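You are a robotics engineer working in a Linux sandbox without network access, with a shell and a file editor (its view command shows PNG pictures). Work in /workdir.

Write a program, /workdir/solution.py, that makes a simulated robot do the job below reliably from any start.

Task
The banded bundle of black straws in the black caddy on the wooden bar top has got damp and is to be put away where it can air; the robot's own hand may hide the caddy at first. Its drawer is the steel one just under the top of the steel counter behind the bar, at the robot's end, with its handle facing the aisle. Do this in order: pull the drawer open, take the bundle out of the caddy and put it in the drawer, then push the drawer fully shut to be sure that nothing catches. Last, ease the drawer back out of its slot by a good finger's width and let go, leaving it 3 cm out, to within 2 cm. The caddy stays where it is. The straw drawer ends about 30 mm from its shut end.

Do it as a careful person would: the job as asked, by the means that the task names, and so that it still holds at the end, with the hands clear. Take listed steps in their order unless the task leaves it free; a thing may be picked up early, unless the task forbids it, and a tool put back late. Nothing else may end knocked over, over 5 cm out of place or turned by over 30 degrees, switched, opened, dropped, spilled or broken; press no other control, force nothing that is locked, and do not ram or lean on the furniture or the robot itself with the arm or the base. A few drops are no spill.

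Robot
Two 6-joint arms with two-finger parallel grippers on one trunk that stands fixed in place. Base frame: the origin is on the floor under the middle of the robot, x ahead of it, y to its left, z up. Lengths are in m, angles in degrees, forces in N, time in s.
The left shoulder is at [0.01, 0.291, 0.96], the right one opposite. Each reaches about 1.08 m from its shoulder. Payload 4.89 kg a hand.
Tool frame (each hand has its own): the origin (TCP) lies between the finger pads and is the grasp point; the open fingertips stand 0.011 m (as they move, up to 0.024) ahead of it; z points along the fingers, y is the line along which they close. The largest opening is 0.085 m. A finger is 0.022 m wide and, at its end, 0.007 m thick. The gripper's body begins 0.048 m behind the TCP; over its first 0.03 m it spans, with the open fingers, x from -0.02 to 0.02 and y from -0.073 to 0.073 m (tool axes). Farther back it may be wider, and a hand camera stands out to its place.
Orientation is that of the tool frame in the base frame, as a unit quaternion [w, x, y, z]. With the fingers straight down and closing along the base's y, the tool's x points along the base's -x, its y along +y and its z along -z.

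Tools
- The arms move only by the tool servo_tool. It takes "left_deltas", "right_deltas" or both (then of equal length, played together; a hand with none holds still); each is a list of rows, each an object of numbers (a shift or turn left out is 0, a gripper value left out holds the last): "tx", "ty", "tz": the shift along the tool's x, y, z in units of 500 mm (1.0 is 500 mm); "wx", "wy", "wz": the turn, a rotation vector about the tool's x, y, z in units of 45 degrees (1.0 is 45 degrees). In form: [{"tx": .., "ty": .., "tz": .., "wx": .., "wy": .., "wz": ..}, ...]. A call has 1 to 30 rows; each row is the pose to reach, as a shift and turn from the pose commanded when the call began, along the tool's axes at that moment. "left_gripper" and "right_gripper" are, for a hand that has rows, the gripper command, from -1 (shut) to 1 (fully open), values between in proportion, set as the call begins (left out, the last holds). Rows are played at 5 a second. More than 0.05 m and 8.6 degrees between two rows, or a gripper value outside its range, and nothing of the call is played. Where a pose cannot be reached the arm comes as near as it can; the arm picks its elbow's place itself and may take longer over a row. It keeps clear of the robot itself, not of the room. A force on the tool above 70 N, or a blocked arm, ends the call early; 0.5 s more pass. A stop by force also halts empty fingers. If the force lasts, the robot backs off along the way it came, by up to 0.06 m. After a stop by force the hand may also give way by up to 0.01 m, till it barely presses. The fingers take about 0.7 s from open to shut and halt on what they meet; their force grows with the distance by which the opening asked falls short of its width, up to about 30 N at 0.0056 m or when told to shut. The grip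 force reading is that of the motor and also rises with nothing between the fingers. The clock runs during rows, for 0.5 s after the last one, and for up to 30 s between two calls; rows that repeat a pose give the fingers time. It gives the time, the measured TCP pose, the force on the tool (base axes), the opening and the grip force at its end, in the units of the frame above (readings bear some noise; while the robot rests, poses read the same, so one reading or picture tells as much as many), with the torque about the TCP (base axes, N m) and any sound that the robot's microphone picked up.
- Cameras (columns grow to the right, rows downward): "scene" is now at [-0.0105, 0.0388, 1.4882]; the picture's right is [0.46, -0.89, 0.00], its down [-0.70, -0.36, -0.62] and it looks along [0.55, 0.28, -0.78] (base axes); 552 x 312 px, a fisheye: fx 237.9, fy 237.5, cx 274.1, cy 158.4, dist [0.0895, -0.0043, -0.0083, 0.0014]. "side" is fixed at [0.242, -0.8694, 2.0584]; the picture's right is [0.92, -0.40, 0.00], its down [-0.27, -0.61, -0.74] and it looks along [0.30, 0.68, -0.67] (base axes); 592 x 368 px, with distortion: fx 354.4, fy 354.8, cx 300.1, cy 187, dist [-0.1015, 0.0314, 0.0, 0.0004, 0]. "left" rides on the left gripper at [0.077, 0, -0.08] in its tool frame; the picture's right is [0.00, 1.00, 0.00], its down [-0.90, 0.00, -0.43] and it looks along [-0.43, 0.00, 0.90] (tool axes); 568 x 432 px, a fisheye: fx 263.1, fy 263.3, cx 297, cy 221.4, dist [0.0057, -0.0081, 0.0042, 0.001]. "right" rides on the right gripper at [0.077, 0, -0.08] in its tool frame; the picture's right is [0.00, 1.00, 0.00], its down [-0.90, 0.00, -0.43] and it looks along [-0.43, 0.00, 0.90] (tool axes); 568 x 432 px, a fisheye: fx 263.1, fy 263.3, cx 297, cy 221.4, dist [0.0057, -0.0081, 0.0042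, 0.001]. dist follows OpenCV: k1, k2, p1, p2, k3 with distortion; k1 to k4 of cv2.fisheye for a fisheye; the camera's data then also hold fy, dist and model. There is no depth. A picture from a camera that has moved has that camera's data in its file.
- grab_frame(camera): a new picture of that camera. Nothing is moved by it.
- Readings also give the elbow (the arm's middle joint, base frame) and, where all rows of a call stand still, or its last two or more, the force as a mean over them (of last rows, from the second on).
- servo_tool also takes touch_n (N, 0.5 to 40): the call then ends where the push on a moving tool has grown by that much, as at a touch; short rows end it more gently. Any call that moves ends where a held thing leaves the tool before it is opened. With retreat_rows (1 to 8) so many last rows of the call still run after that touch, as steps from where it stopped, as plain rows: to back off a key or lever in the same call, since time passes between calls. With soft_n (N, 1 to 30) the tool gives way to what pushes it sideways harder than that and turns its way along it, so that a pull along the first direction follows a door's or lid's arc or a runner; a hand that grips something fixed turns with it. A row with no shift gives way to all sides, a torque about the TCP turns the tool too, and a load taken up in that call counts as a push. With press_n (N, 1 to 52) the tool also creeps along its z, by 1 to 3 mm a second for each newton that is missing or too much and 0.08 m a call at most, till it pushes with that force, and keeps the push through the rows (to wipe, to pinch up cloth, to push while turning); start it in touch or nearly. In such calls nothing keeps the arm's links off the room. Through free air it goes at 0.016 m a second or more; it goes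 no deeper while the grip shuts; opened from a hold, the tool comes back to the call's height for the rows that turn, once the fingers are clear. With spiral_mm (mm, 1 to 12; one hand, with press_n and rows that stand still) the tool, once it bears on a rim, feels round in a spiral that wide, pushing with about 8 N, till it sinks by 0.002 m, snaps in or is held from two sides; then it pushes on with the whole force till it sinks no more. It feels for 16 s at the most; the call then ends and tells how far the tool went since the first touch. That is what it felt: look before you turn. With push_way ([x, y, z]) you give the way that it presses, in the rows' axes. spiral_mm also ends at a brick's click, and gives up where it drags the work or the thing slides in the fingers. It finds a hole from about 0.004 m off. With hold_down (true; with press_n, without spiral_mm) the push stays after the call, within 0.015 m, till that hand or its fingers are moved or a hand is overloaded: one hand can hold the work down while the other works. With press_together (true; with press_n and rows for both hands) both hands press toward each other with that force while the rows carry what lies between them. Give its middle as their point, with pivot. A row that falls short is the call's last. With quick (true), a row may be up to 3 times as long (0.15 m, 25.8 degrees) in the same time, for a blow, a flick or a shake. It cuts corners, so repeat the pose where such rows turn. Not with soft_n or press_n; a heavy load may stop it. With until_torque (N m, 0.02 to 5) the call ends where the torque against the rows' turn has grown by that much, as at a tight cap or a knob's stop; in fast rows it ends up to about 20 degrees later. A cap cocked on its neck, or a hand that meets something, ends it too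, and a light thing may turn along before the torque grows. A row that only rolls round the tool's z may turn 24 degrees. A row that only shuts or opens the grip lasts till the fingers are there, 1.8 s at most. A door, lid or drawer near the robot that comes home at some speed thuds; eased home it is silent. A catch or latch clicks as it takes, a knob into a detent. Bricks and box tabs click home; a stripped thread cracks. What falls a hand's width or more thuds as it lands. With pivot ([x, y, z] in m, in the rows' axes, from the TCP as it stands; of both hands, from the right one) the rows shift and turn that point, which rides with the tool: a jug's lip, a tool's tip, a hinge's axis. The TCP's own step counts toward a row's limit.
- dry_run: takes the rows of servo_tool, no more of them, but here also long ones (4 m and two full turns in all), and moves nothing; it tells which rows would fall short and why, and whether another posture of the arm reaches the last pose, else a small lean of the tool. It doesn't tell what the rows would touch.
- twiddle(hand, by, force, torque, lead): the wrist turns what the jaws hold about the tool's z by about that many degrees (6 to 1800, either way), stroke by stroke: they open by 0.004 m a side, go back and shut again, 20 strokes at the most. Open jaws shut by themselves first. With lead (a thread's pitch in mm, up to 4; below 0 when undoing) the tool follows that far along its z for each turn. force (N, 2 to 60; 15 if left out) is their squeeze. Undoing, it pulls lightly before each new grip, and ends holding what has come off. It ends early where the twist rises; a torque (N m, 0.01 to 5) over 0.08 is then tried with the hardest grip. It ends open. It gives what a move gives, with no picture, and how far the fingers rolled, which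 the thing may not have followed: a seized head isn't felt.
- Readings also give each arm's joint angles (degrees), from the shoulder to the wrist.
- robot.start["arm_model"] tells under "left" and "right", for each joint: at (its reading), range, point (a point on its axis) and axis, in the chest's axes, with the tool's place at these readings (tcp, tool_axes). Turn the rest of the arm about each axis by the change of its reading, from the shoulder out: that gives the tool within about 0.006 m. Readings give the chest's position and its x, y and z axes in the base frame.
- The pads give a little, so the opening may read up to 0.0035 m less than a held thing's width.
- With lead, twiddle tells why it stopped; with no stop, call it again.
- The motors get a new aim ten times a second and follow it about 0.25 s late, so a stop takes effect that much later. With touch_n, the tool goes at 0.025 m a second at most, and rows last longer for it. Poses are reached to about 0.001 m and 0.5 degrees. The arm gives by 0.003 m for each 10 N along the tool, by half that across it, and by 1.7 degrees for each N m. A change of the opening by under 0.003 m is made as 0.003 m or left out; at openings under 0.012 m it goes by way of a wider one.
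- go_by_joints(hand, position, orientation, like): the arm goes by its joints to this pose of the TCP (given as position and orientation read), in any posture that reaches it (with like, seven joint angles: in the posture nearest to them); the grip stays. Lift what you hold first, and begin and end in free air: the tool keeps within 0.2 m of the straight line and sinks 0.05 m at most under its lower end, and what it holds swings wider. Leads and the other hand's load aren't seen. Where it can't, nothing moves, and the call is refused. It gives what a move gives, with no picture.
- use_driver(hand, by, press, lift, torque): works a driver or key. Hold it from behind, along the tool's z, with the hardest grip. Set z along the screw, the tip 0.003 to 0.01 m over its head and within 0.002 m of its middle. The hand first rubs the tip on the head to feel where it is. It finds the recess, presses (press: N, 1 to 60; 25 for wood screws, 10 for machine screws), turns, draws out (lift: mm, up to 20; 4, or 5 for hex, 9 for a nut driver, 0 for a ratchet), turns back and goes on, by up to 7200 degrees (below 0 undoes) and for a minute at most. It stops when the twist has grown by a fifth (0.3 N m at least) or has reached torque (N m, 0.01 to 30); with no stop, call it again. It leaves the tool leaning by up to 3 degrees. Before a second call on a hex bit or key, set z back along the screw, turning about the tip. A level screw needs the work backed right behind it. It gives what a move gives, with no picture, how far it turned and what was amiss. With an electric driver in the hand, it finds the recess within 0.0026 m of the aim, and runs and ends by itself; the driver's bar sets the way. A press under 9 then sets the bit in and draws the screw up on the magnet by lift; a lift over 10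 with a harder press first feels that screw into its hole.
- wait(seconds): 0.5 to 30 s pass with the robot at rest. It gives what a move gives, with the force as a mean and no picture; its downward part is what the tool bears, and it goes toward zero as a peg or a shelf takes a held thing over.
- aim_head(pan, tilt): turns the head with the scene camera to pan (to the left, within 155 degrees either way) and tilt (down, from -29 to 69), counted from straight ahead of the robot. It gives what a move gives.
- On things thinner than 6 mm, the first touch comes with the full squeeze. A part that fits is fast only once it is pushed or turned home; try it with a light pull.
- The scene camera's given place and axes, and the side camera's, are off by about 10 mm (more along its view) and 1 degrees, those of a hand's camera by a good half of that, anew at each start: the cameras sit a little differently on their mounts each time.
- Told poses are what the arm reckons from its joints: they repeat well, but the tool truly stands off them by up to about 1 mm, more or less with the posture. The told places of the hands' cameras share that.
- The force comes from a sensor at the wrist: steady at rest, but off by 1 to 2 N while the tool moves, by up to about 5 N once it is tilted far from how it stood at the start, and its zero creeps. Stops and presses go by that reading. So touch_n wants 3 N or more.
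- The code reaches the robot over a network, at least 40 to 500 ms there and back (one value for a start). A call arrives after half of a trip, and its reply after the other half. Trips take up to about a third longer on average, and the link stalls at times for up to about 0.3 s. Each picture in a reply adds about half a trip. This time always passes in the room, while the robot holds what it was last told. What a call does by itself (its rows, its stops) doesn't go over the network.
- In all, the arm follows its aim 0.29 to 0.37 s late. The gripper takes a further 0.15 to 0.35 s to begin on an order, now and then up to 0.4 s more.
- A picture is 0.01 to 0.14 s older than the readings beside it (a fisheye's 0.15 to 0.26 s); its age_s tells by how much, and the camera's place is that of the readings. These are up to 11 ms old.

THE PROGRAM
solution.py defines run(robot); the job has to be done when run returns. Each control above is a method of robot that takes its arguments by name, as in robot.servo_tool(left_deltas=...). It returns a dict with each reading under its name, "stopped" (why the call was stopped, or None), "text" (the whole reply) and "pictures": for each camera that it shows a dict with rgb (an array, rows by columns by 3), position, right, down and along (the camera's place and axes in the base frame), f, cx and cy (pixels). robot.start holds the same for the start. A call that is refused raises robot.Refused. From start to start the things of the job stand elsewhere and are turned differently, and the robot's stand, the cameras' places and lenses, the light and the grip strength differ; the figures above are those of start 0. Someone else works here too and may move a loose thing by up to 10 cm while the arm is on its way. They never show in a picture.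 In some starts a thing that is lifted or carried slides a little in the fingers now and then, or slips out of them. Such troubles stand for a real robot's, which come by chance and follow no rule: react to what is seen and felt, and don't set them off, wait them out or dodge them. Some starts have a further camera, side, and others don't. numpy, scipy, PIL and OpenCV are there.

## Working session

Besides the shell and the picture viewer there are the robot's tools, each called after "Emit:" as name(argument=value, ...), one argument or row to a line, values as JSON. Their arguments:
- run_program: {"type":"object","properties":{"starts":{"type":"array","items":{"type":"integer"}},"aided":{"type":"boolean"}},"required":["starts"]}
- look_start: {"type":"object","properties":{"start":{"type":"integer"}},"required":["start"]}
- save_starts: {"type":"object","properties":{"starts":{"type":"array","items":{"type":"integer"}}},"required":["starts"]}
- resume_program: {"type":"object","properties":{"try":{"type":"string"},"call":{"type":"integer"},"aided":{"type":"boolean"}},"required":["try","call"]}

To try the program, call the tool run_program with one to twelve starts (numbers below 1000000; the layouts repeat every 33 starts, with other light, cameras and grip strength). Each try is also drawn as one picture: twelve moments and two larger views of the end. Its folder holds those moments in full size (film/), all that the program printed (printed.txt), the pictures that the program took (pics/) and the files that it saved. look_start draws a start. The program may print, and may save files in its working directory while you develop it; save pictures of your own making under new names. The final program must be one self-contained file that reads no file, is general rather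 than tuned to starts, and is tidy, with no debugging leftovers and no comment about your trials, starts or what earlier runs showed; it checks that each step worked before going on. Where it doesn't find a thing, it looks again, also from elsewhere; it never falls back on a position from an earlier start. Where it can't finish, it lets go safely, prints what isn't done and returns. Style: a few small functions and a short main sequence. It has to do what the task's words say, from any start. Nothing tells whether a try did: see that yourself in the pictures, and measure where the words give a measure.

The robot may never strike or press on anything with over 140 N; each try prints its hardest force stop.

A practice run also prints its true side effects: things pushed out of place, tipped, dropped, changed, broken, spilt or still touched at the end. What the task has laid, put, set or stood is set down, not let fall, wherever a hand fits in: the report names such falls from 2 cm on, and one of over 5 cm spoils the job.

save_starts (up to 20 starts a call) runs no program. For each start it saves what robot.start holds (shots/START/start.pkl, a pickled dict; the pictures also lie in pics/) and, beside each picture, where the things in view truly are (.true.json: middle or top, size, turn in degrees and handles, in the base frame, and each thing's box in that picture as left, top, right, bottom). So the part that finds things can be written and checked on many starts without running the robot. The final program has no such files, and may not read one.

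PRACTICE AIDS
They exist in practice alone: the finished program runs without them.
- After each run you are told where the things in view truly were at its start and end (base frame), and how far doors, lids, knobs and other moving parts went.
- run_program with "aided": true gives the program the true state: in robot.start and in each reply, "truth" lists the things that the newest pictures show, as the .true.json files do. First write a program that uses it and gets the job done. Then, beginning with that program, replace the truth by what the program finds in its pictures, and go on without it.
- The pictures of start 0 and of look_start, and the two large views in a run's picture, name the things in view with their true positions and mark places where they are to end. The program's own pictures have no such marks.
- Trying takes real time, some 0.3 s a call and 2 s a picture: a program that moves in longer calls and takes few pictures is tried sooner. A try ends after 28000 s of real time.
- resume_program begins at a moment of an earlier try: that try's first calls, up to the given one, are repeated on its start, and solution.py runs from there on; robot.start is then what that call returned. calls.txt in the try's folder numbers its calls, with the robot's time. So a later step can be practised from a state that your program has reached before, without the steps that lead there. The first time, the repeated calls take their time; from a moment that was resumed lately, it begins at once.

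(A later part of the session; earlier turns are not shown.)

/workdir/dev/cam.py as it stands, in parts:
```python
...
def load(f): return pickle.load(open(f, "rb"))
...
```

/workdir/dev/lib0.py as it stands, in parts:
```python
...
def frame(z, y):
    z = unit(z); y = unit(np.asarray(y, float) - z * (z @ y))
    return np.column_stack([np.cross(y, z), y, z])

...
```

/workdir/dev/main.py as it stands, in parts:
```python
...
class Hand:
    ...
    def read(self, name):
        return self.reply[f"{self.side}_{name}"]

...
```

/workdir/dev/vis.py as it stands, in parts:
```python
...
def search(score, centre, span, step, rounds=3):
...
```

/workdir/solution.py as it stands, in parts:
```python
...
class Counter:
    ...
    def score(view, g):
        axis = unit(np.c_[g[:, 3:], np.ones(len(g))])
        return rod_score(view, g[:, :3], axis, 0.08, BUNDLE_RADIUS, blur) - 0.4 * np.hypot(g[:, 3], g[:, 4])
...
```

```bash
cd /workdir/runs && ls 007_start9 008_start9 009_start9; grep -n -i -E "left the|LOST|crack" 00[789]_start9/*.txt | cut -c1-300; tail -n 14 007_start9/log.txt | cut -c1-260; tail -n 22 009_start9/log.txt | cut -c1-260
```

```text
007_start9:
calls.txt
film
film.png
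log.txt
pics
printed.txt
solution.py
v00_right_farA.pkl
v01_right_farB.pkl
v02_right_nearA.pkl
v03_right_nearB.pkl
v04_left_drawer.pkl
v05_left_survA.pkl
v06_left_survB.pkl
v07_left_midA.pkl
v08_left_midB.pkl
v09_left_pre.pkl
v10_left_lift.pkl
v11_left_lost.pkl
v12_side.pkl

008_start9:
calls.txt
film
film.png
printed.txt
solution.py

009_start9:
calls.txt
film
film.png
printed.txt
solution.py
007_start9/log.txt:21:g0.0373  t=61 p=[0.9346, 0.5029, 1.2584] op=0.037 gf=0.0 F=[2.2, 2.0, -2.4] q=[-19.2, 31.9, 0.0, 72.3, 178.5, 71.8, -5.0] B=[0.94, 0.503, 1.209] tilt=0 yaw=-177.0 dr=0.3516 stopped in row 3 (left hand): the held thing left the tool; the commanded pose is now the measured one cr
007_start9/log.txt:27:down     t=80 p=[0.6015, -0.0122, 1.0997] op=0.032 gf=0.1 F=[0.7, -0.1, 0.4] q=[28.9, 18.7, 0.0, 79.4, 112.9, 94.0, 13.5] B=[0.578, -0.051, 0.896] tilt=89 yaw=-128.0 dr=0.3516 stopped in row 10 (left hand): the held thing left the tool; the commanded pose is now the measured on
007_start9/log.txt:50:stopped in row 10 (left hand): the held thing left the tool; the commanded pose is now the measured one
007_start9/log.txt:51:LOST     t=82 p=[0.6015, -0.012, 1.1] op=0.0337 gf=0.0 F=[0.8, 0.0, 0.6] q=[28.9, 18.7, 0.0, 79.4, 112.9, 94.0, 13.5] B=[0.576, -0.054, 0.896] tilt=89 yaw=-128.0 dr=0.3516  
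007_start9/printed.txt:1:LOST
008_start9/printed.txt:8:0.0374 op 0.0380 gf 0.1 crack the held thing left  | op 0.0380 gf 0.0   dFz 0.7
right_orientation: [0.005, 0.001, 0.888, 0.46]
right_force: [1.6, 2.2, 0.0]
right_ft_torque: [-0.07, 0.06, 0.19]
right_opening: 0.0096
right_gripper_force: 42.2
right_joint angles: [-37.2, 45.9, 0.0, 88.6, 94.4, 49.0, -52.8]
right_elbow: [0.3071, -0.599, 1.256]
left joints allow a turn about the tool's z of: [180.0, -160.0]
chest position: [0.0002, 0.0001, 0.96]
chest axes: [[1.0, -0.0001, 0.0], [0.0001, 1.0, 0.0], [0.0, 0.0, 1.0]]
head pan, tilt: [-0.5, 29.0]
heard: thud, thud
stopped in row 10 (left hand): the held thing left the tool; the commanded pose is now the measured one
LOST     t=82 p=[0.6015, -0.012, 1.1] op=0.0337 gf=0.0 F=[0.8, 0.0, 0.6] q=[28.9, 18.7, 0.0, 79.4, 112.9, 94.0, 13.5] B=[0.576, -0.054, 0.896] tilt=89 yaw=-128.0 dr=0.3516  tail: cannot open '009_start9/log.txt' for reading: No such file or directory
```

```bash
cd /workdir/runs && sed -n '18,28p' 007_start9/log.txt | cut -c1-250; cat 007_start9/calls.txt | cut -c1-160 | tail -n 22; cat 009_start9/printed.txt | cut -c1-200 | head -20
```

```text
g0.0422  t=52 p=[0.9346, 0.5029, 1.2583] op=0.0422 gf=0.0 F=[1.2, 2.0, -2.8] q=[-19.2, 31.9, 0.0, 72.3, 178.5, 71.7, -5.0] B=[0.939, 0.503, 1.209] tilt=0 yaw=-179.0 dr=0.3516  
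g0.0404  t=54 p=[0.9346, 0.5032, 1.2578] op=0.0403 gf=0.0 F=[1.6, 1.9, -3.1] q=[-19.3, 32.0, 0.0, 72.3, 178.6, 71.6, -4.5] B=[0.939, 0.503, 1.209] tilt=0 yaw=-178.0 dr=0.3516  
g0.0386  t=57 p=[0.9356, 0.5031, 1.258] op=0.0393 gf=2.2 F=[1.5, 1.9, -2.8] q=[-19.2, 32.1, 0.0, 72.1, 178.5, 71.8, -5.0] B=[0.939, 0.503, 1.209] tilt=0 yaw=-178.0 dr=0.3516  
g0.0373  t=61 p=[0.9346, 0.5029, 1.2584] op=0.037 gf=0.0 F=[2.2, 2.0, -2.4] q=[-19.2, 31.9, 0.0, 72.3, 178.5, 71.8, -5.0] B=[0.94, 0.503, 1.209] tilt=0 yaw=-177.0 dr=0.3516 stopped in row 3 (left hand): the held thing left the tool; the commanded pos
g0.0355  t=64 p=[0.9344, 0.5046, 1.2577] op=0.036 gf=0.3 F=[2.2, 2.2, -1.9] q=[-19.4, 32.0, 0.0, 72.3, 178.6, 71.5, -4.6] B=[0.94, 0.504, 1.209] tilt=1 yaw=-177.0 dr=0.3516  
g0.0337  t=66 p=[0.9345, 0.5024, 1.2583] op=0.0356 gf=4.4 F=[2.3, 1.9, -0.7] q=[-19.2, 31.9, 0.0, 72.4, 178.7, 71.7, -5.0] B=[0.939, 0.503, 1.209] tilt=0 yaw=-177.0 dr=0.3516  
g0.0329  t=70 p=[0.9347, 0.5035, 1.2578] op=0.0353 gf=7.1 F=[1.7, 2.6, -2.6] q=[-19.1, 32.0, 0.0, 72.4, 178.8, 72.3, -4.8] B=[0.94, 0.504, 1.209] tilt=0 yaw=-177.0 dr=0.3516  
lift     t=72 p=[0.9341, 0.5033, 1.3931] op=0.0353 gf=11.1 F=[2.6, 1.8, -3.3] q=[-19.2, 30.2, 0.0, 55.2, 159.7, 71.9, -5.0] B=[0.939, 0.504, 1.344] tilt=0 yaw=-177.0 dr=0.3516  
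back     t=77 p=[0.6389, 0.0879, 1.3611] op=0.0347 gf=8.0 F=[1.6, 1.6, -1.6] q=[19.7, 0.7, 0.0, 94.2, 164.6, 94.0, 1.9] B=[0.639, 0.088, 1.312] tilt=5 yaw=175.0 dr=0.3516  
down     t=80 p=[0.6015, -0.0122, 1.0997] op=0.032 gf=0.1 F=[0.7, -0.1, 0.4] q=[28.9, 18.7, 0.0, 79.4, 112.9, 94.0, 13.5] B=[0.578, -0.051, 0.896] tilt=89 yaw=-128.0 dr=0.3516 stopped in row 10 (left hand): the held thing left the tool; the commanded
clock: 79.8
32 48.4 s servo_tool
33 50.3 s servo_tool
34 51.7 s servo_tool
35 52.9 s servo_tool
36 54.3 s servo_tool
37 55.6 s servo_tool
38 57.2 s servo_tool
39 58.4 s servo_tool
40 61.0 s servo_tool
41 62.2 s servo_tool
42 63.6 s servo_tool
43 64.8 s servo_tool
44 66.2 s servo_tool
45 68.1 s servo_tool
46 69.5 s servo_tool
47 72.3 s servo_tool
48 72.4 s grab_frame
49 76.9 s servo_tool
50 79.8 s servo_tool
51 82.4 s wait
52 82.5 s grab_frame
53 82.7 s grab_frame
0.0450>0.0452/0.1  | 0.0405>0.0403/0.0  | 0.0385>0.0403/0.1  | 
0.0450>0.0452/0.0  | 0.0405>0.0403/0.0  | 0.0395>0.0403/0.1  | 
0.0450>0.0452/0.0  | 0.0389>0.0393/0.4  | 0.0358>0.0383/11.8  | 
0.0450>0.0452/0.1  | 0.0389>0.0393/0.0  | 0.0358>0.0389/9.9  | 
0.0450>0.0455/0.1  | 0.0386>0.0393/1.0  | 0.0355>0.0383/13.9  | 
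0.0450>0.0452/0.1  | 0.0382>0.0393/2.3  | 0.0351>0.0383/14.4  | 
0.0450>0.0452/0.2  | 0.0378>0.0393/1.7  | 0.0347>0.0383/18.2  | 
0.0450>0.0449/0.1  | 0.0386>0.0393/0.3  | 0.0340>0.0373/14.7  | 
0.0450>0.0449/0.1  | 0.0386>0.0389/0.0  | 0.0330>0.0370/14.4  | 
0.0450>0.0455/0.0  | 0.0386>0.0383/0.0  | 0.0320>0.0363/21.3  | 
```

View /workdir/runs/007_start9/film.png

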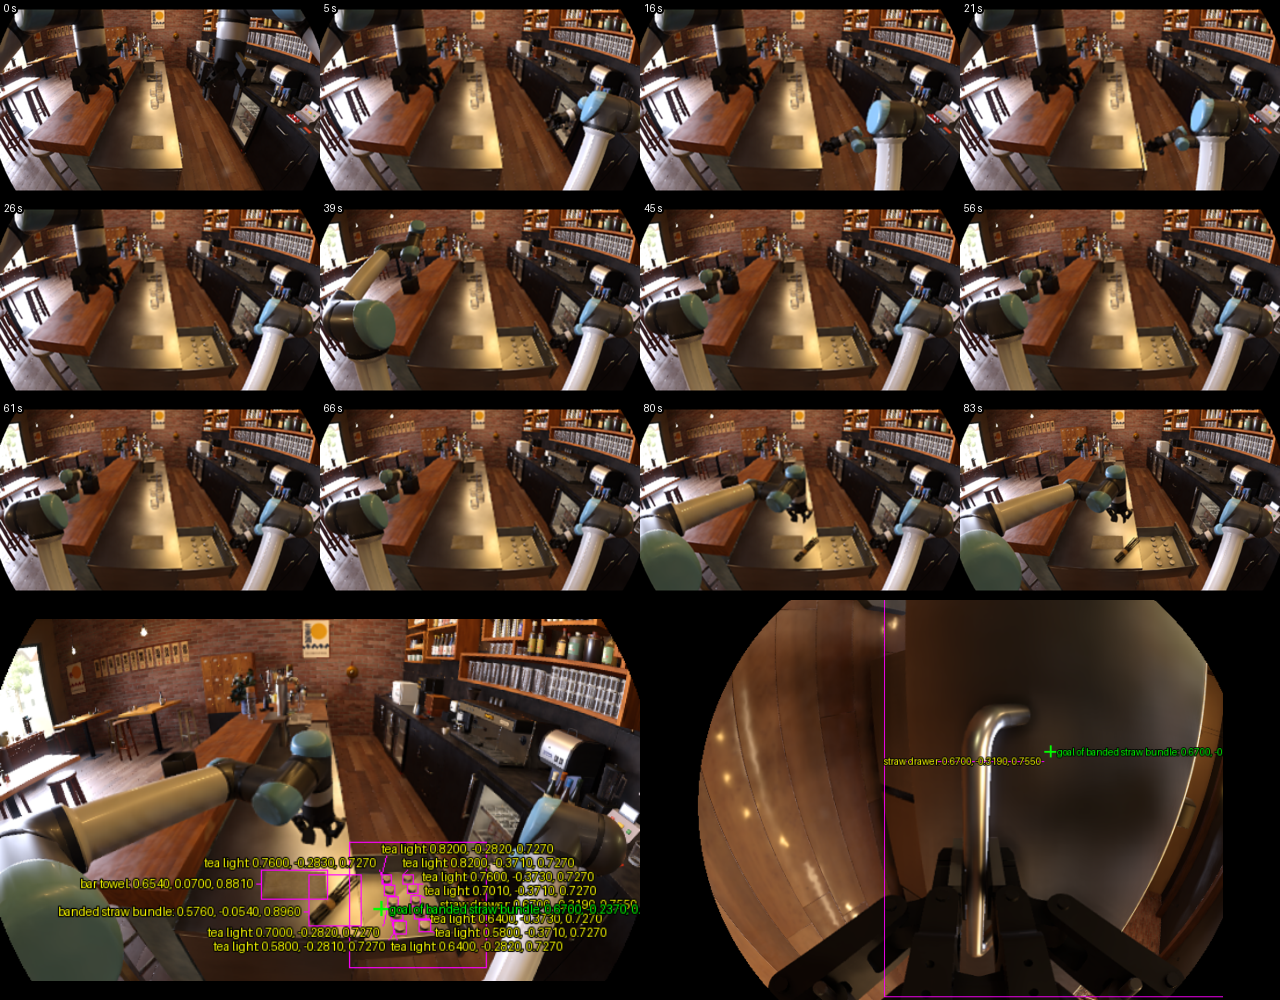

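```bash
cd /workdir/dev && python - <<'E'
import re,glob,numpy as np,pickle
for d in sorted(glob.glob('../runs/01[012]_start*')):
    L=open(d+'/log.txt').read().split('\n')
    P=lambda l:np.array(eval(re.search(r'p=(\[.*?\])',l)[1]))
    g=[l for l in L if 'soft_n: 3' in l][0]; s=[l for l in L if 'touch_n: 20' in l][0]
    print(d[-7:],np.round((P(s)-P(g))*1000,1),re.search(r'dr=\S+',g)[0],re.search(r'dr=\S+',s)[0],re.search(r'gf=\S+',g)[0],re.search(r'F=\[.*?\]',g)[0], [l[-30:] for l in L if 'HEARD' in l])
S=pickle.load(open('../shots/0/start.pkl','rb'))
print(S['arm_model']['left'])
for k in range(20):
    S=pickle.load(open(f'../shots/{k}/start.pkl','rb')); print(k,S['left_position'],S['right_position'],end=' | ')
E
```

```text
start11 [-0.2 -0.3  0.5] dr=0.0004 dr=-0.0 gf=25.0 F=[-0.7, 3.8, 3.0] []
start12 [-0.6  1.5 -0.6] dr=0.0009 dr=-0.0 gf=33.8 F=[-1.5, 0.7, 3.3] []
start13 [-0.3 -0.4  0.1] dr=-0.0 dr=-0.0 gf=43.2 F=[-2.6, 0.4, 3.2] []
start14 [-0.8 -0.2  0.2] dr=-0.0 dr=-0.0 gf=24.0 F=[1.8, -3.2, 0.3] []
start15 [-0.8 -0.3  0.5] dr=0.0004 dr=-0.0 gf=30.7 F=[0.6, 0.0, 4.9] []
start16 [ 0.8 -1.2  0.9] dr=0.0 dr=-0.0 gf=37.3 F=[2.9, -0.2, -0.4] []
start17 [-0.2 -1.   0.7] dr=-0.0 dr=-0.0 gf=28.5 F=[-1.6, -0.9, -4.1] []
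start18 [-0.2 -0.5  0.5] dr=-0.0 dr=-0.0 gf=38.5 F=[1.3, -3.8, -1.0] []
start19 [-0.4 -0.2  0.3] dr=-0.0 dr=-0.0 gf=24.8 F=[4.9, -4.3, -0.5] []
start33 [ 0.1 -1.8  1.1] dr=-0.0 dr=-0.0 gf=25.0 F=[3.3, -1.8, 1.0] []
start34 [ 0.1 -0.2  0.3] dr=-0.0 dr=-0.0 gf=44.6 F=[2.5, 0.1, -2.2] []
start35 [-0.4 -0.1  0.4] dr=0.0 dr=-0.0 gf=43.7 F=[2.8, -1.4, 1.2] []
start36 [-0.3 -0.4  0.1] dr=-0.0 dr=-0.0 gf=43.4 F=[2.8, -5.7, -1.5] []
start37 [-0.9 -0.1  0.1] dr=0.0002 dr=-0.0 gf=38.0 F=[-2.6, -1.8, 3.5] ['s was asked; the c HEARD crack']
start38 [-0.3  0.4  0.1] dr=0.0003 dr=-0.0 gf=41.8 F=[-1.8, 1.3, 3.2] []
start42 [ 0.1 -0.9  0.8] dr=-0.0 dr=0.0 gf=43.7 F=[-4.5, -1.5, 4.4] []
_start9 [-0.2 -1.2  0.8] dr=-0.0 dr=-0.0 gf=43.2 F=[-0.5, -3.1, 0.1] []
{'at': [21.09, -11.07, 0.0, 72.89, 61.89, 89.99, 21.08], 'range': [[-170.0, 170.0], [-95.0, 112.0], [0.0, 0.0], [2.0, 164.0], [-66.0, 273.0], [-170.0, 170.0], [-175.0, 175.0]], 'point': [[0.06, 0.42, 0.0], [0.0103, 0.2912, 0.0], [0.0103, 0.2912, 0.0], [-0.0187, 0.4428, 0.4171], [0.3037, 0.3185, 0.6022], [0.258, 0.2, 0.6022], [0.3514, 0.164, 0.5023]], 'axis': [[0.0, 0.0, -1.0], [0.3599, 0.933, 0.0], [0.0, 0.0, 0.0], [0.3599, 0.933, 0.0], [-0.3599, -0.933, 0.0], [0.933, -0.3599, 0.0012], [-0.0011, 0.0006, 1.0]], 'slides': [False, False, False, False, False, False, False], 'tcp': [0.3516, 0.1639, 0.3603], 'tool_axes': [[-1.0, 0.0001, -0.0011], [0.0001, 1.0, -0.0006], [0.0011, -0.0006, -1.0]]}
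0 [0.3516, 0.1642, 1.3203] [0.3715, -0.1095, 1.3206] | 1 [0.3266, 0.2098, 1.3203] [0.3854, -0.046, 1.3192] | 2 [0.3677, 0.1231, 1.3772] [0.3509, -0.1649, 1.3199] | 3 [0.3237, 0.2139, 1.3198] [0.3772, -0.0936, 1.3199] | 4 [0.2942, 0.3723, 1.3541] [0.3882, 0.001, 1.3611] | 5 [0.3597, 0.146, 1.32] [0.3544, -0.1569, 1.3199] | 6 [0.3557, 0.3141, 1.3643] [0.3858, -0.0439, 1.3201] | 7 [0.3517, 0.3181, 1.3761] [0.3849, -0.0539, 1.3576] | 8 [0.3425, 0.1817, 1.3576] [0.3835, -0.0615, 1.319] | 9 [0.3534, 0.1601, 1.3481] [0.3439, -0.1806, 1.3626] | 10 [0.3405, 0.1868, 1.3423] [0.3719, -0.112, 1.3734] | 11 [0.3391, 0.1889, 1.3671] [0.3564, -0.1532, 1.3197] | 12 [0.3658, 0.1281, 1.3205] [0.3616, -0.1411, 1.3555] | 13 [0.3506, 0.1669, 1.3796] [0.3701, -0.116, 1.3197] | 14 [0.3385, 0.1893, 1.3641] [0.3783, -0.0857, 1.3201] | 15 [0.3519, 0.1623, 1.3694] [0.3564, -0.1533, 1.3201] | 16 [0.3475, 0.1728, 1.3741] [0.3682, -0.1234, 1.3201] | 17 [0.3813, 0.282, 1.3201] [0.3714, -0.1125, 1.3199] | 18 [0.3451, 0.1785, 1.3201] [0.3557, -0.1542, 1.3198] | 19 [0.372, 0.1092, 1.3641] [0.3545, -0.1574, 1.3201] | 
```

View /workdir/start0/pics/000_side.png

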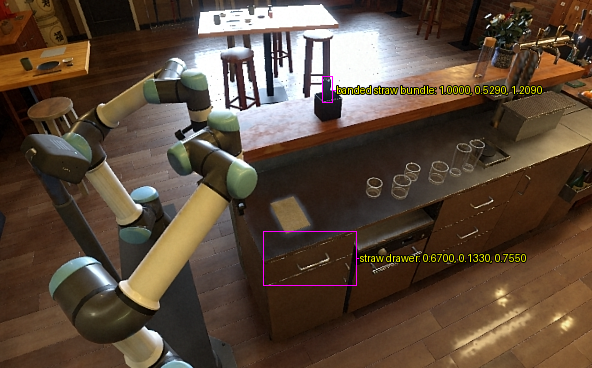

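```bash
cd /workdir/dev && cp main.py draft1.py && cat > main.py <<'E'
"""Put the bundle of straws away in the counter's drawer and leave the drawer 3 cm out.

The right hand works the drawer, the left hand the bundle. Things are found by fitting
their outlines to the hand cameras' pictures. Lengths are in m, angles in degrees.
"""
import cv2
import numpy as np
from scipy.ndimage import map_coordinates
from scipy.spatial.transform import Rotation

X, Y, Z = np.eye(3)
LEFT_BASE = np.array([0.06, 0.42, 0.96])

HANDLE_Z, DRAWER_Z, COUNTER_Z, BAR_Z = 0.776, 0.72, 0.88, 1.10
HANDLE_LENGTH, HANDLE_RADIUS = 0.137, 0.005
CADDY_SIZE = np.array([0.11, 0.10, 0.115])
BUNDLE_LENGTH, BUNDLE_RADIUS = 0.21, 0.019
ABOVE_RIM = BAR_Z + CADDY_SIZE[2] + 0.042
WIDE_OPEN, AJAR = 0.352, 0.03


class Stuck(Exception):
    """A step of the job cannot be done."""


# Geometry and motion

def unit(v):
    return v / np.linalg.norm(v, axis=-1, keepdims=True)


def level(yaw):
    """The level direction with this bearing."""
    return np.stack([np.cos(np.radians(yaw)), np.sin(np.radians(yaw)), 0 * yaw], -1)


def bearing(v):
    return np.degrees(np.arctan2(v[1], v[0]))


def aim(yaw, tilt, roll=0):
    """Tool axes with the fingers raised from straight down by tilt, toward the bearing yaw."""
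    return Rotation.from_euler("ZYZ", [yaw, 180 - tilt, roll], degrees=True).as_matrix()


class Hand:
    """One hand, moved by poses (place, axes) in the base frame."""

    def __init__(self, robot, side):
        self.robot, self.side, self.reply = robot, side, robot.start

    def read(self, name):
        return self.reply[f"{self.side}_{name}"]

    @property
    def place(self):
        return np.array(self.read("position"))

    @property
    def axes(self):
        return Rotation.from_quat(np.roll(self.read("orientation"), -1)).as_matrix()

    def play(self, poses, **options):
        for first in range(0, len(poses), 30):
            place, back, rows = self.place, self.axes.T, []
            for p, axes in poses[first:first + 30]:
                row = np.r_[back @ (p - place) / 0.5, Rotation.from_matrix(back @ axes).as_rotvec(degrees=True) / 45]
                rows.append(dict(zip(("tx", "ty", "tz", "wx", "wy", "wz"), row.tolist())))
            self.reply = self.robot.servo_tool(**{f"{self.side}_deltas": rows}, **options)
            if self.reply["stopped"] or np.linalg.norm(self.place - p) > 0.02:
                return

    def move(self, *way, step=0.035, **options):
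        """Go through the poses in straight lines; tell whether the last was reached."""
        poses = [(self.place, self.axes)]
        for place, axes in way:
            p, r = poses[-1]
            spin = Rotation.from_matrix(r.T @ axes).as_rotvec()
            count = int(max(np.linalg.norm(place - p) / step, np.linalg.norm(spin) / 0.12)) + 1
            poses += [(p + s * (place - p), r @ Rotation.from_rotvec(s * spin).as_matrix())
                      for s in np.arange(1, count + 1) / count]
        self.play(poses[1:], **options)
        return np.linalg.norm(self.place - place) < 0.008 and np.abs(self.axes - axes).max() < 0.1

    def shift(self, by, **options):
        return self.move((self.place + by, self.axes), **options)

    def back_off(self, distance):
        self.shift(-distance * self.axes[:, 2], step=0.02)

    def grip(self, opening, **options):
        options[f"{self.side}_gripper"] = float(np.clip(opening / 0.085 * 2 - 1, -1, 1))
        self.play([(self.place, self.axes)] * 5, **options)

    def look(self, target, axes, distance=0):
        """A picture taken with the fingers that far short of the target, or as near as the arm gets."""
        if not self.move((target - distance * axes[:, 2], axes)) and self.reply["stopped"]:
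            raise Stuck(f"the {self.side} arm met something")
        return self.robot.grab_frame(camera=self.side)["pictures"][self.side]


class Counter:
    """The counter's frame, taken from the drawer's handle and the way it was pulled."""

    def __init__(self, handle, shut, opened):
        self.handle, self.shut = handle, shut
        self.inward = unit((shut - opened) * [1, 1, 0])
        self.yaw = bearing(self.inward) - 90

    def at(self, along, inward, z):
        return self.shut * [1, 1, 0] + along * level(self.yaw) + inward * self.inward + z * Z

    def depth(self, place):
        return (place - self.shut) @ self.inward


# Seeing

def shaded(picture, colour=0, fill=1):
    """Add the log brightness of one colour, with bright gaps up to fill pixels wide closed."""
    image = cv2.GaussianBlur(np.log(picture["rgb"][..., colour].astype(np.float32) + 12), (0, 0), 0.7)
    return dict(picture, shade=cv2.morphologyEx(image, cv2.MORPH_OPEN, np.ones((fill, fill))))


def shade(view, points):
    """The brightness that the fisheye shows at the points; NaN off the picture and by the fingers."""
    x, y, z = ((points - view["position"]) @ view[axis] for axis in ("right", "down", "along"))
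    r = np.hypot(x, y) + 1e-9
    angle = np.arctan2(r, z)
    scale = angle * np.polyval([*view["dist"][::-1], 1], angle ** 2) / r
    pixels = [view["cy"] + view["fy"] * scale * y, view["cx"] + view["f"] * scale * x]
    values = map_coordinates(view["shade"], pixels, order=1, cval=np.nan)
    return np.where((angle < 1.05) & (scale * y < 0.15), values, np.nan)


def contrast(view, inner, outer):
    return np.tanh(np.nan_to_num(shade(view, outer) - shade(view, inner)) / 0.6)


def rod_score(view, middle, axis, length, radius, blur, sign=1):
    """How well dark rods (bright ones with sign -1) show both edges and stop at their ends, up to 1."""
    along = np.array([-1.35, -1.15, *np.linspace(-0.88, 0.88, 9), 1.15, 1.35])
    line = middle[:, None] + along[:, None] * length / 2 * axis[:, None]
    side = unit(np.cross(axis, middle - view["position"]))[:, None]
    a, b = (sign * contrast(view, line + s * (radius - blur), line + s * (radius + blur)) for s in (side, -side))
    both, within = np.minimum(a, b), np.abs(along) < 1
    return ((both + (a + b) / 2)[:, within].mean(1) - both[:, ~within].clip(0).mean(1)) / 2


def handle_score(view, g, blur):
    """Guesses g: rows of x, y, z, yaw."""
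    return rod_score(view, g[:, :3], level(g[:, 3]), HANDLE_LENGTH, HANDLE_RADIUS, blur, -1)


def caddy_score(view, g, blur):
    """Guesses g: rows of x, y, z, yaw."""
    edges = np.array([np.roll([t, a, b], k) for t in (-0.7, -0.25, 0.25, 0.7)
                      for a in (-1, 1) for b in (-1, 1) for k in range(3)])
    axes = np.stack([level(g[:, 3]), level(g[:, 3] + 90), np.tile(Z, (len(g), 1))], 1)
    inner, outer = (g[:, None, :3] + (edges * (CADDY_SIZE / 2 + m)) @ axes for m in (-blur, blur))
    return contrast(view, inner, outer).mean(1)


def standing_score(view, g, blur):
    """Guesses g for the part of the bundle above the caddy: rows of x, y, z and the lean to x and y."""
    axis = unit(np.c_[g[:, 3:], np.ones(len(g))])
    return rod_score(view, g[:, :3], axis, 0.08, BUNDLE_RADIUS, blur) - 0.2 * np.hypot(g[:, 3], g[:, 4])


def lying_score(view, g, blur):
    """Guesses g: rows of x, y, z, yaw, slope."""
    return rod_score(view, g[:, :3], unit(level(g[:, 3]) + g[:, 4:] * Z), BUNDLE_LENGTH, BUNDLE_RADIUS, blur)


def fit(score, views, blur, centre, span, step, rounds=3):
    """The best guess within span of centre, by ever finer grids, and its score in each view."""
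    centre, span, step = (np.array(v, float) for v in (centre, span, step))
    for _ in range(rounds):
        ticks = [c + s * np.arange(-n, n + 1) for c, s, n in zip(centre, step, np.round(span / step))]
        grid = np.stack(np.meshgrid(*ticks), -1).reshape(-1, len(ticks))
        parts = np.array_split(grid, len(grid) // 10000 + 1)
        scores = np.array([np.concatenate([score(view, part, blur) for part in parts]) for view in views])
        best = scores.sum(0).argmax()
        centre, span, step = grid[best], np.minimum(span, step), step / 2
    return centre, scores[:, best]


# The drawer

def handle_axes(yaw, dip):
    """Tool axes that face the counter, dip below level, and close across the handle."""
    return Rotation.from_euler("ZXY", [yaw, 90 - dip, 180], degrees=True).as_matrix()


def find_handle(hand):
    """Look at the counter's front from the aisle until two views agree on the handle."""
    views = []
    for place, dip in (([0.58, -0.42, 1.2], 50), ([0.68, -0.45, 0.98], 25),
                       ([0.5, -0.4, 1.05], 35), ([0.8, -0.4, 1.1], 45)):
        views.append(shaded(hand.look(np.array(place), handle_axes(0, dip)), colour=2))
        if len(views) > 1:
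            handle, scores = fit(handle_score, views[-2:], 0.005, [0.65, 0, HANDLE_Z, 0],
                                 [0.3, 0.3, 0.015, 10], [0.015, 0.005, 0.005, 10])
            if scores.min() > 0.5:
                return handle
    raise Stuck("the drawer's handle was not found")


def measure_handle(hand, guess):
    """The handle's x, y, z and yaw from two close views."""
    for aside in (0.035, 0, 0.06):
        target = guess[:3] + aside * level(guess[3])
        views = [shaded(hand.look(target, handle_axes(guess[3], dip), distance), colour=2)
                 for dip, distance in ((15, 0.15), (45, 0.1))]
        handle, scores = fit(handle_score, views, 0.005, guess, [0.025, 0.04, 0.015, 8], [0.005, 0.003, 0.003, 4])
        if scores.min() > 0.5:
            return handle
    raise Stuck("the drawer's handle was not seen from close by")


def holds_handle(hand):
    return 0.006 < hand.read("opening") < 0.015


def take_handle(hand, handle):
    """Feel for the drawer's front with the fingers round the handle, then shut them."""
    axes = handle_axes(handle[3], 35)
    ahead = axes[:, 2]
    hand.grip(0.038)
    if hand.move((handle[:3] - 0.08 * ahead, axes), (handle[:3] - 0.04 * ahead, axes)):
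        hand.shift(0.06 * ahead, touch_n=5)
        hand.back_off(0.004)
        hand.grip(0, soft_n=3)
    return holds_handle(hand)


def release_handle(hand):
    hand.grip(0.03)
    hand.back_off(0.08)


def open_drawer(hand):
    """Pull the drawer wide open and keep hold of it."""
    handle = find_handle(hand)
    for _ in range(3):
        handle = measure_handle(hand, handle)
        if take_handle(hand, handle):
            shut, outward = hand.place, level(handle[3] - 90)
            hand.shift(0.03 * outward, step=0.004)
            if holds_handle(hand):
                hand.shift((WIDE_OPEN - (hand.place - shut) @ outward) * outward, step=0.015, soft_n=6)
                if holds_handle(hand) and np.linalg.norm(hand.place - shut) > WIDE_OPEN - 0.02:
                    return Counter(handle, shut, hand.place)
                raise Stuck("the drawer did not open far enough")
        release_handle(hand)
    raise Stuck("the fingers got no hold on the handle")


def shut_drawer(hand, counter):
    """Push the drawer in, the last bit slowly, until it bears where it began."""
    hand.shift((-0.02 - counter.depth(hand.place)) * counter.inward, step=0.005, touch_n=15)
    for force in (20, 35):
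        hand.shift((0.012 - counter.depth(hand.place)) * counter.inward, step=0.001, touch_n=force)
        if holds_handle(hand) and counter.depth(hand.place) > -0.003:
            return
    raise Stuck("the drawer does not shut")


def ease_out(hand, counter):
    """Draw the shut drawer out by AJAR, let go, and measure that it stays there."""
    out = 0
    for _ in range(3):
        hand.shift((out - AJAR) * counter.inward, step=0.003)
        release_handle(hand)
        handle = measure_handle(hand, counter.handle - np.r_[AJAR * counter.inward, 0])
        out = (counter.handle - handle)[:3] @ counter.inward
        if abs(out - AJAR) < 0.012:
            return
        if not take_handle(hand, handle):
            break
    raise Stuck(f"the drawer stands {100 * out:.1f} cm out")


# The bundle

def to_lookout(hand, counter):
    """Bring the empty hand high over the counter, its wrist unwound, and open it."""
    risen = np.r_[hand.place[:2], max(hand.place[2], 1.05)]
    hand.move((risen, hand.axes), (counter.at(-0.1, 0.15, 1.35), aim(counter.yaw, 20, 45)))
    hand.grip(0.085)


def find_clear_strip(hand, counter):
    """How far inward the barest strip of the open drawer's floor lies."""
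    view = shaded(hand.look(counter.at(-0.12, -0.03, 1.12), aim(counter.yaw - 20, 0)))
    inwards = np.arange(-0.25, -0.01, 0.002)
    floor = shade(view, np.array([[counter.at(a, i, DRAWER_Z) for a in np.arange(-0.13, 0.13, 0.002)] for i in inwards]))
    clutter = np.nan_to_num(np.hypot(*np.gradient(floor)), nan=1).mean(1)
    return inwards[16 + np.convolve(clutter, np.ones(33), "valid").argmin()]


def find_caddy(hand, counter):
    """The caddy's x, y, z and yaw, seen along the bar top; None if no view shows it."""
    middle = counter.at(0.25, 0.66, BAR_Z + CADDY_SIZE[2] / 2)
    for along, inward, side in ((-0.15, 0.64, 0), (0, 0.4, 30), (-0.1, 0.75, -15)):
        views = [shaded(hand.look(counter.at(along, inward, 1.48), aim(counter.yaw + side, 45)))]
        caddy, _ = fit(caddy_score, views, 0.012, [*middle, counter.yaw], [0.45, 0.22, 0, 30], [0.012, 0.012, 1, 30], 1)
        caddy, scores = fit(caddy_score, views, 0.005, caddy, [0.05, 0.03, 0, 45], [0.005, 0.005, 1, 15])
        if scores[0] > 0.45:
            return caddy
    return None


def grip_gently(hand):
    """Feel for the bundle's width, then tighten from a light touch; jaws that run into straws crack them.

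    The jaws make no step under 3 mm, so they open again before each narrower try.
    """
    width = 2 * BUNDLE_RADIUS + 0.005
    while width > 0.03:
        asked = width - 0.0009
        hand.grip(asked + 0.005)
        hand.grip(asked)
        width = min(hand.read("opening"), width - 0.0003)
        if hand.read("gripper_force") > 0.6 or hand.read("opening") > asked + 0.0007:
            width = hand.read("opening")
            for margin in (0.005, -0.0002, -0.0033):
                hand.grip(width + margin)
            if hand.read("gripper_force") > 3:
                return True
            width = hand.read("opening")
    return False


def holds_bundle(hand):
    return hand.read("gripper_force") > 1


def take_standing(hand, counter, swing):
    """Grip the bundle above the caddy's rim. Gives the tilt and roll that lay it flat, or None."""
    to_lookout(hand, counter)
    caddy = find_caddy(hand, counter)
    if caddy is None:
        return None
    above = np.r_[caddy[:2], ABOVE_RIM]
    yaw = bearing(above - LEFT_BASE) - 5
    views = [shaded(hand.look(above, aim(yaw + side + swing, tilt), distance), fill=9)
             for side, tilt, distance in ((-20, 55, 0.19), (35, 72, 0.15), (0, 75, 0.15))]
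    rod, _ = fit(standing_score, views, 0.005, [*above, 0, 0], [0.068, 0.068, 0, 0.6, 0.6], [0.004, 0.004, 1, 0.15, 0.15], 1)
    rod, scores = fit(standing_score, views, 0.004, rod, [0.008, 0.008, 0, 0.15, 0.15], [0.002, 0.002, 1, 0.05, 0.05])
    if np.sort(scores)[1] < 0.4:
        return None
    axes = aim(yaw, 75, np.degrees(np.arctan(-rod[3:] @ level(yaw + 90)[:2])))
    ahead = axes[:, 2]
    last_look = shaded(hand.look(rod[:3], axes, 0.07), fill=15)
    if fit(standing_score, [last_look], 0.004, rod, [0.004, 0.004, 0, 0, 0], [0.002, 0.002, 1, 1, 1])[1][0] < 0.3:
        return None
    if hand.move((rod[:3] - 0.004 * ahead, axes), step=0.015) and grip_gently(hand):
        return 15, 180
    hand.grip(0.085)
    hand.back_off(0.1)
    return None


def find_fallen(hand, counter):
    """Search the counter, the drawer and the bar top for the lying bundle. Gives its middle and axis, or None."""
    for inward, height, span in ((0.25, COUNTER_Z, [0.3, 0.25]), (-0.12, DRAWER_Z, [0.2, 0.17]), (0.65, BAR_Z, [0.4, 0.2])):
        to_lookout(hand, counter)
        middle = counter.at(span[0] - 0.2, inward, height + BUNDLE_RADIUS)
        views = [shaded(hand.look(counter.at(along, inward * 0.8, max(height + 0.4, 1.15)), aim(counter.yaw, tilt)), fill=3)
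                 for along, tilt in ((-0.12, 0), (0, 10))]
        rod, _ = fit(lying_score, views, 0.011, [*middle, 0, 0], [*span, 0, 90, 0], [0.01, 0.01, 1, 10, 1], 1)
        rod, scores = fit(lying_score, views, 0.005, rod, [0.02, 0.02, 0.02, 8, 0.2], [0.004, 0.004, 0.01, 2, 0.1])
        if scores.min() > 0.4:
            return rod[:3], unit(level(rod[3]) + rod[4] * Z)
    return None


def take_fallen(hand, counter):
    """Grip the lying bundle from above. Gives the tilt and roll that lay it flat, or None."""
    found = find_fallen(hand, counter)
    if found is None:
        return None
    middle, axis = found
    away = (middle - LEFT_BASE) * [1, 1, 0]
    to_reach = np.clip(4 * (np.linalg.norm(away) - 0.8), 0, 0.8) * unit(away)
    off_bar = np.clip(4.5 * (counter.depth(middle) - 0.24), 0, 0.9) * counter.inward * (middle[2] < BAR_Z)
    ahead = unit(to_reach + off_bar - Z)
    axis = axis * np.sign(axis @ away)
    across = unit(np.cross(axis, ahead))
    axes = np.c_[np.cross(across, ahead), across, ahead]
    hand.grip(0.058)
    if hand.move((middle - 0.18 * ahead, axes), (middle - 0.05 * ahead, axes)):
        hand.shift(0.06 * ahead, step=0.003, touch_n=4)
        hand.back_off(0.003)
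        if grip_gently(hand):
            return np.degrees(np.arcsin(axis @ ahead)), 0
    hand.grip(0.058)
    hand.back_off(0.18)
    return None


def carry(hand, *way, **options):
    """Move with the bundle; tell whether it is still in the fingers."""
    if not hand.move(*way, **options) and holds_bundle(hand):
        raise Stuck("the arm cannot carry the bundle to the drawer")
    return holds_bundle(hand)


def set_down(hand):
    """Lower the bundle until it bears, let go and rise."""
    hand.move((np.r_[hand.place[:2], DRAWER_Z], hand.axes), step=0.003, touch_n=4)
    hand.grip(0.056)
    hand.shift(0.25 * Z)


def lay_in_drawer(hand, counter, strip, tilt, roll):
    """Lift the gripped bundle and lay it along the strip; tell whether it is seen lying there."""
    axes = aim(counter.yaw, tilt, roll)
    if not carry(hand, (hand.place + max(0.15, 1 - hand.place[2]) * Z, hand.axes), step=0.015):
        return False
    round_bar = [(counter.at(0.03, 0.24, 1.35), aim(counter.yaw - 10, 50)),
                 (counter.at(0, 0.13, 1.04), aim(counter.yaw, 20, roll / 2))] if hand.place[2] > BAR_Z else []
    if not (carry(hand, *round_bar, (counter.at(-0.05, strip, 1), axes), step=0.03)
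            and carry(hand, (counter.at(-0.05, strip, DRAWER_Z + 0.08), axes), step=0.015)):
        return False
    set_down(hand)
    views = [shaded(hand.look(hand.place, hand.axes), fill=3)]
    laid = [*counter.at(-0.02, strip, DRAWER_Z + BUNDLE_RADIUS), counter.yaw, 0]
    return fit(lying_score, views, 0.006, laid, [0.07, 0.05, 0, 25, 0], [0.01, 0.004, 1, 5, 1])[1][0] > 0.4


def stow_bundle(hand, counter):
    """Take the bundle from the caddy, or from where it has fallen, until it lies in the drawer."""
    strip = find_clear_strip(hand, counter)
    for swing in (0, -12, 12, 0, -12):
        hold = take_standing(hand, counter, swing) or take_fallen(hand, counter)
        if hold and lay_in_drawer(hand, counter, strip, *hold):
            return
    raise Stuck("the bundle could not be found and held")


def let_go(left, right):
    if holds_bundle(left):
        set_down(left)
    if right.read("opening") < 0.02:
        release_handle(right)


def run(robot):
    left, right = Hand(robot, "left"), Hand(robot, "right")
    to_do = ["open the drawer", "put the bundle in it", "push it shut", "leave it 3 cm out"]
    try:
        counter = open_drawer(right)
        to_do.pop(0)
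        stow_bundle(left, counter)
        to_do.pop(0)
        shut_drawer(right, counter)
        to_do.pop(0)
        ease_out(right, counter)
    except (Stuck, robot.Refused) as trouble:
        print(f"Stopped: {trouble}. Not done: {', '.join(to_do)}.")
        let_go(left, right)
E
cat > wrap.py <<'E'


# ---- development wrapper
import pickle, traceback, time
_LOG = open("log.txt", "w")
np.set_printoptions(precision=4, suppress=True, linewidth=200)
def note(*a): print("#", *a, file=_LOG, flush=True)
_fit = fit
def fit(score, views, blur, *a, **k):
    t = time.process_time(); r = _fit(score, views, blur, *a, **k); note(score.__name__, blur, r[0], r[1].round(2), f"{time.process_time()-t:.1f}s"); return r
_strip = find_clear_strip
def find_clear_strip(*a):
    r = _strip(*a); note("strip", r); return r
class _Spy:
    def __init__(s, robot):
        s.r, s.start, s.Refused, s.n, s.last, s.rows = robot, robot.start, robot.Refused, 0, robot.start, 0
        s.drop = DROP(robot.start) if "DROP" in globals() else None
    def __getattr__(s, name):
        def call(**kw):
            if s.drop is not None and name == "servo_tool" and "left_deltas" in kw and "left_gripper" not in kw and s.last["left_gripper_force"] > 2.5:
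                rows = kw["left_deltas"]; k = s.drop - s.rows; s.rows += len(rows)
                if k <= len(rows):
                    s.drop = None; op = s.last["left_opening"]; note("TEST DROP")
                    call(**dict(kw, left_deltas=rows[:max(k, 1)]))
                    return dict(call(left_deltas=[{}] * 4, left_gripper=(op + 0.008) / 0.085 * 2 - 1), stopped="stopped: the held thing left the tool")
            n = getattr(s.r, name)(**kw); s.n += 1
            if "left_opening" in n: s.last = n
            T = {t["name"]: t for t in n.get("truth", []) if "centre" in t}
            b = T.get("banded straw bundle", {}); d = T.get("straw drawer", {})
            if name == "grab_frame":
                cam = kw["camera"]; pickle.dump(dict(pic=n["pictures"][cam], truth=n.get("truth")), open(f"v{s.n:03d}_{cam}.pkl", "wb"))
                print(s.n, "look", cam, f"B={b.get('centre')} tilt={b.get('tilt')} yaw={b.get('yaw')}" if b and cam == "left" else "", file=_LOG)
            else:
                h = "right" if "right_deltas" in kw else "left"
                o = {k: round((v + 1) / 2 * 0.085, 4) if "gripper" in k else v for k, v in kw.items() if "deltas" not in k}
                print(s.n, h[0].upper(), f"t={n['clock']:.0f}", len(kw.get(h + "_deltas", [])), str(o).replace("'", "").replace(h + "_gripper", "g") if o else "", f"p={n[h+'_position']} op={n[h+'_opening']} gf={n[h+'_gripper_force']} F={n[h+'_force']} q={n[h+'_joint angles']} B={b.get('centre')} tilt={b.get('tilt')} yaw={b.get('yaw')} dr={d.get('now')}", ("STOP " + n["stopped"][8:90]) if n["stopped"] else "", ("HEARD " + str(n["heard"])) if "heard" in n else "", file=_LOG, flush=True)
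            return n
        return call
_run = run
def run(robot):
    try: _run(_Spy(robot))
    except Exception:
        traceback.print_exc(file=_LOG); print(traceback.format_exc()[-300:])
E
cat > t3.py <<'E'
from cam import *; from mont import mont
import glob, re, time, main as M
np.set_printoptions(precision=3,suppress=True,linewidth=200)
class H:
    def __init__(s,p): s.p=p
    def look(s,*a): return s.p
for d in sorted(glob.glob('../runs/01[012]_start*')):
    L=open(d+'/log.txt').read().split('\n'); P=lambda l:np.array(eval(re.search(r'p=(\[.*?\])',l)[1]))
    C=M.Counter(None,P([l for l in L if 'soft_n: 3' in l][0]),P([l for l in L if 'soft_n: 6' in l][0]))
    strip=M.find_clear_strip(H(load(f'{d}/v017_left.pkl')['pic']),C)
    D=[load(f'{d}/v0{n}_left.pkl') for n in (22,24,26)]
    b=[t for t in D[0]['truth'] if t['name']=='banded straw bundle'][0]; c=np.array(b['centre'])
    cad=np.array([l for l in L if 'caddy1' in l][0].split('[')[1].split()[:2],float)
    views=[M.shaded(x['pic'],0,9) for x in D]; t=time.time()
    rod,_=M.fit(M.standing_score, views, 0.005, [*cad,M.ABOVE_RIM, 0, 0], [0.068, 0.068, 0, 0.6, 0.6], [0.004, 0.004, 1, 0.15, 0.15], 1)
    rod,sc=M.fit(M.standing_score, views, 0.004, rod, [0.008, 0.008, 0, 0.15, 0.15], [0.002, 0.002, 1, 0.05, 0.05])
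    t=time.time()-t
    v=[M.shaded(load(sorted(glob.glob(d+'/v*_left.pkl'))[-1])['pic'],fill=3)]
    laid=[*C.at(-0.02,-0.045,M.DRAWER_Z+M.BUNDLE_RADIUS),C.yaw,0]
    print(d[-7:],round(strip,3),(rod[:2]-c[:2])*1000,rod[3:],sc,round(t,1),M.fit(M.lying_score, v, 0.006, laid, [0.07, 0.05, 0, 25, 0], [0.01, 0.004, 1, 5, 1])[1])
E
python t3.py
```

```text
start11 -0.044 [-0.4 -1.2] [-0.113 -0.013] [0.534 0.841 0.803] 1.7 [0.957]
start12 -0.044 [-0.3  0.6] [-0.113  0.013] [0.573 0.797 0.809] 1.7 [0.924]
start13 -0.044 [3.7 1. ] [ 0.025 -0.113] [0.491 0.902 0.81 ] 1.7 [0.915]
start14 -0.044 [-2.4  1.8] [ 0.025 -0.05 ] [0.675 0.716 0.723] 1.5 [0.921]
start15 -0.044 [-2.  -1.4] [-0.025 -0.075] [0.742 0.712 0.816] 1.7 [0.938]
start16 -0.044 [1.5 2. ] [0.    0.075] [0.478 0.763 0.756] 1.7 [0.963]
start17 -0.044 [ 4.5 -1.2] [0. 0.] [0.669 0.763 0.896] 1.7 [0.959]
start18 -0.044 [1.5 5.6] [-0.075  0.062] [0.796 0.901 0.782] 1.7 [0.895]
start19 -0.044 [6.8 2.8] [0.175 0.025] [0.584 0.924 0.904] 1.6 [0.931]
start33 -0.044 [-2.9 -0.6] [0.025 0.013] [0.512 0.684 0.639] 1.9 [0.93]
start34 -0.044 [-4.   1.1] [ 0.025 -0.012] [0.752 0.753 0.873] 1.8 [0.944]
start35 -0.044 [3.  0.3] [ 0.013 -0.112] [0.592 0.818 0.768] 1.9 [0.954]
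start36 -0.044 [-6.2 -1.2] [0.087 0.   ] [0.74  0.828 0.868] 1.9 [0.946]
start37 -0.044 [ 1.8 -1. ] [0.063 0.05 ] [0.589 0.812 0.734] 1.7 [0.084]
start38 -0.044 [7.  0.5] [0.175 0.025] [0.312 0.802 0.87 ] 1.7 [0.908]
start42 -0.046 [-3.   4.4] [-0.138 -0.025] [0.535 0.673 0.671] 1.9 [0.95]
_start9 -0.044 [-0.3  5.2] [0.138 0.038] [0.579 0.78  0.784] 1.6 [0.963]
```

```bash
cd /workdir/dev && python - <<'E'
s=open('main.py').read()
s=s.replace("""    axes = aim(yaw, 75, np.degrees(np.arctan(-rod[3:] @ level(yaw + 90)[:2])))
""","""    lean = np.degrees(np.arctan(rod[3:] @ level(yaw - 90)[:2]))
    axes = aim(yaw, 75, lean if abs(lean) > 10 else 0)
""")
open('main.py','w').write(s)
E
cat > mkdrop.py <<'E'
import sys,pickle
pairs=[a.split(':') for a in sys.argv[1:]]
T=[(pickle.load(open(f'../shots/{k}/start.pkl','rb')),int(n)) for k,n in pairs]
T=[(S['left_position']+S['right_position'],n) for S,n in T]
open('../solution.py','w').write(open('main.py').read()+open('wrap.py').read()+f"\nDROP = lambda S: min({T}, key=lambda t: np.abs(np.array(t[0]) - (list(S['left_position']) + list(S['right_position']))).sum())[1]\n")
E
cat > show.py <<'E'
import sys,re
for d in sys.argv[1:]:
    print('==',d); prev=''
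    for l in open(d+'/log.txt'):
        l=l.rstrip()
        if re.match(r'# (handle|caddy_score 0.012|standing_score 0.005)',l) or ' R t=' in l or 'look right' in l or 'look left' in l: continue
        if '{g: ' in l and 'HEARD' not in l and 'STOP' not in l: prev=l; continue
        if prev: print('   ',re.sub(r' (p|F|q)=\[.*?\]','',prev)[:110]); prev=''
        if l.startswith('#') or 'STOP' in l or 'HEARD' in l or not re.match(r'\d',l): print(re.sub(r' (F|q)=\[.*?\]| dr=\S+','',l).replace('the force on the tool ','')[:190])
E
python mkdrop.py 1:5 2:11 3:17 4:24 5:33 6:52
```

```text
(no output)
```

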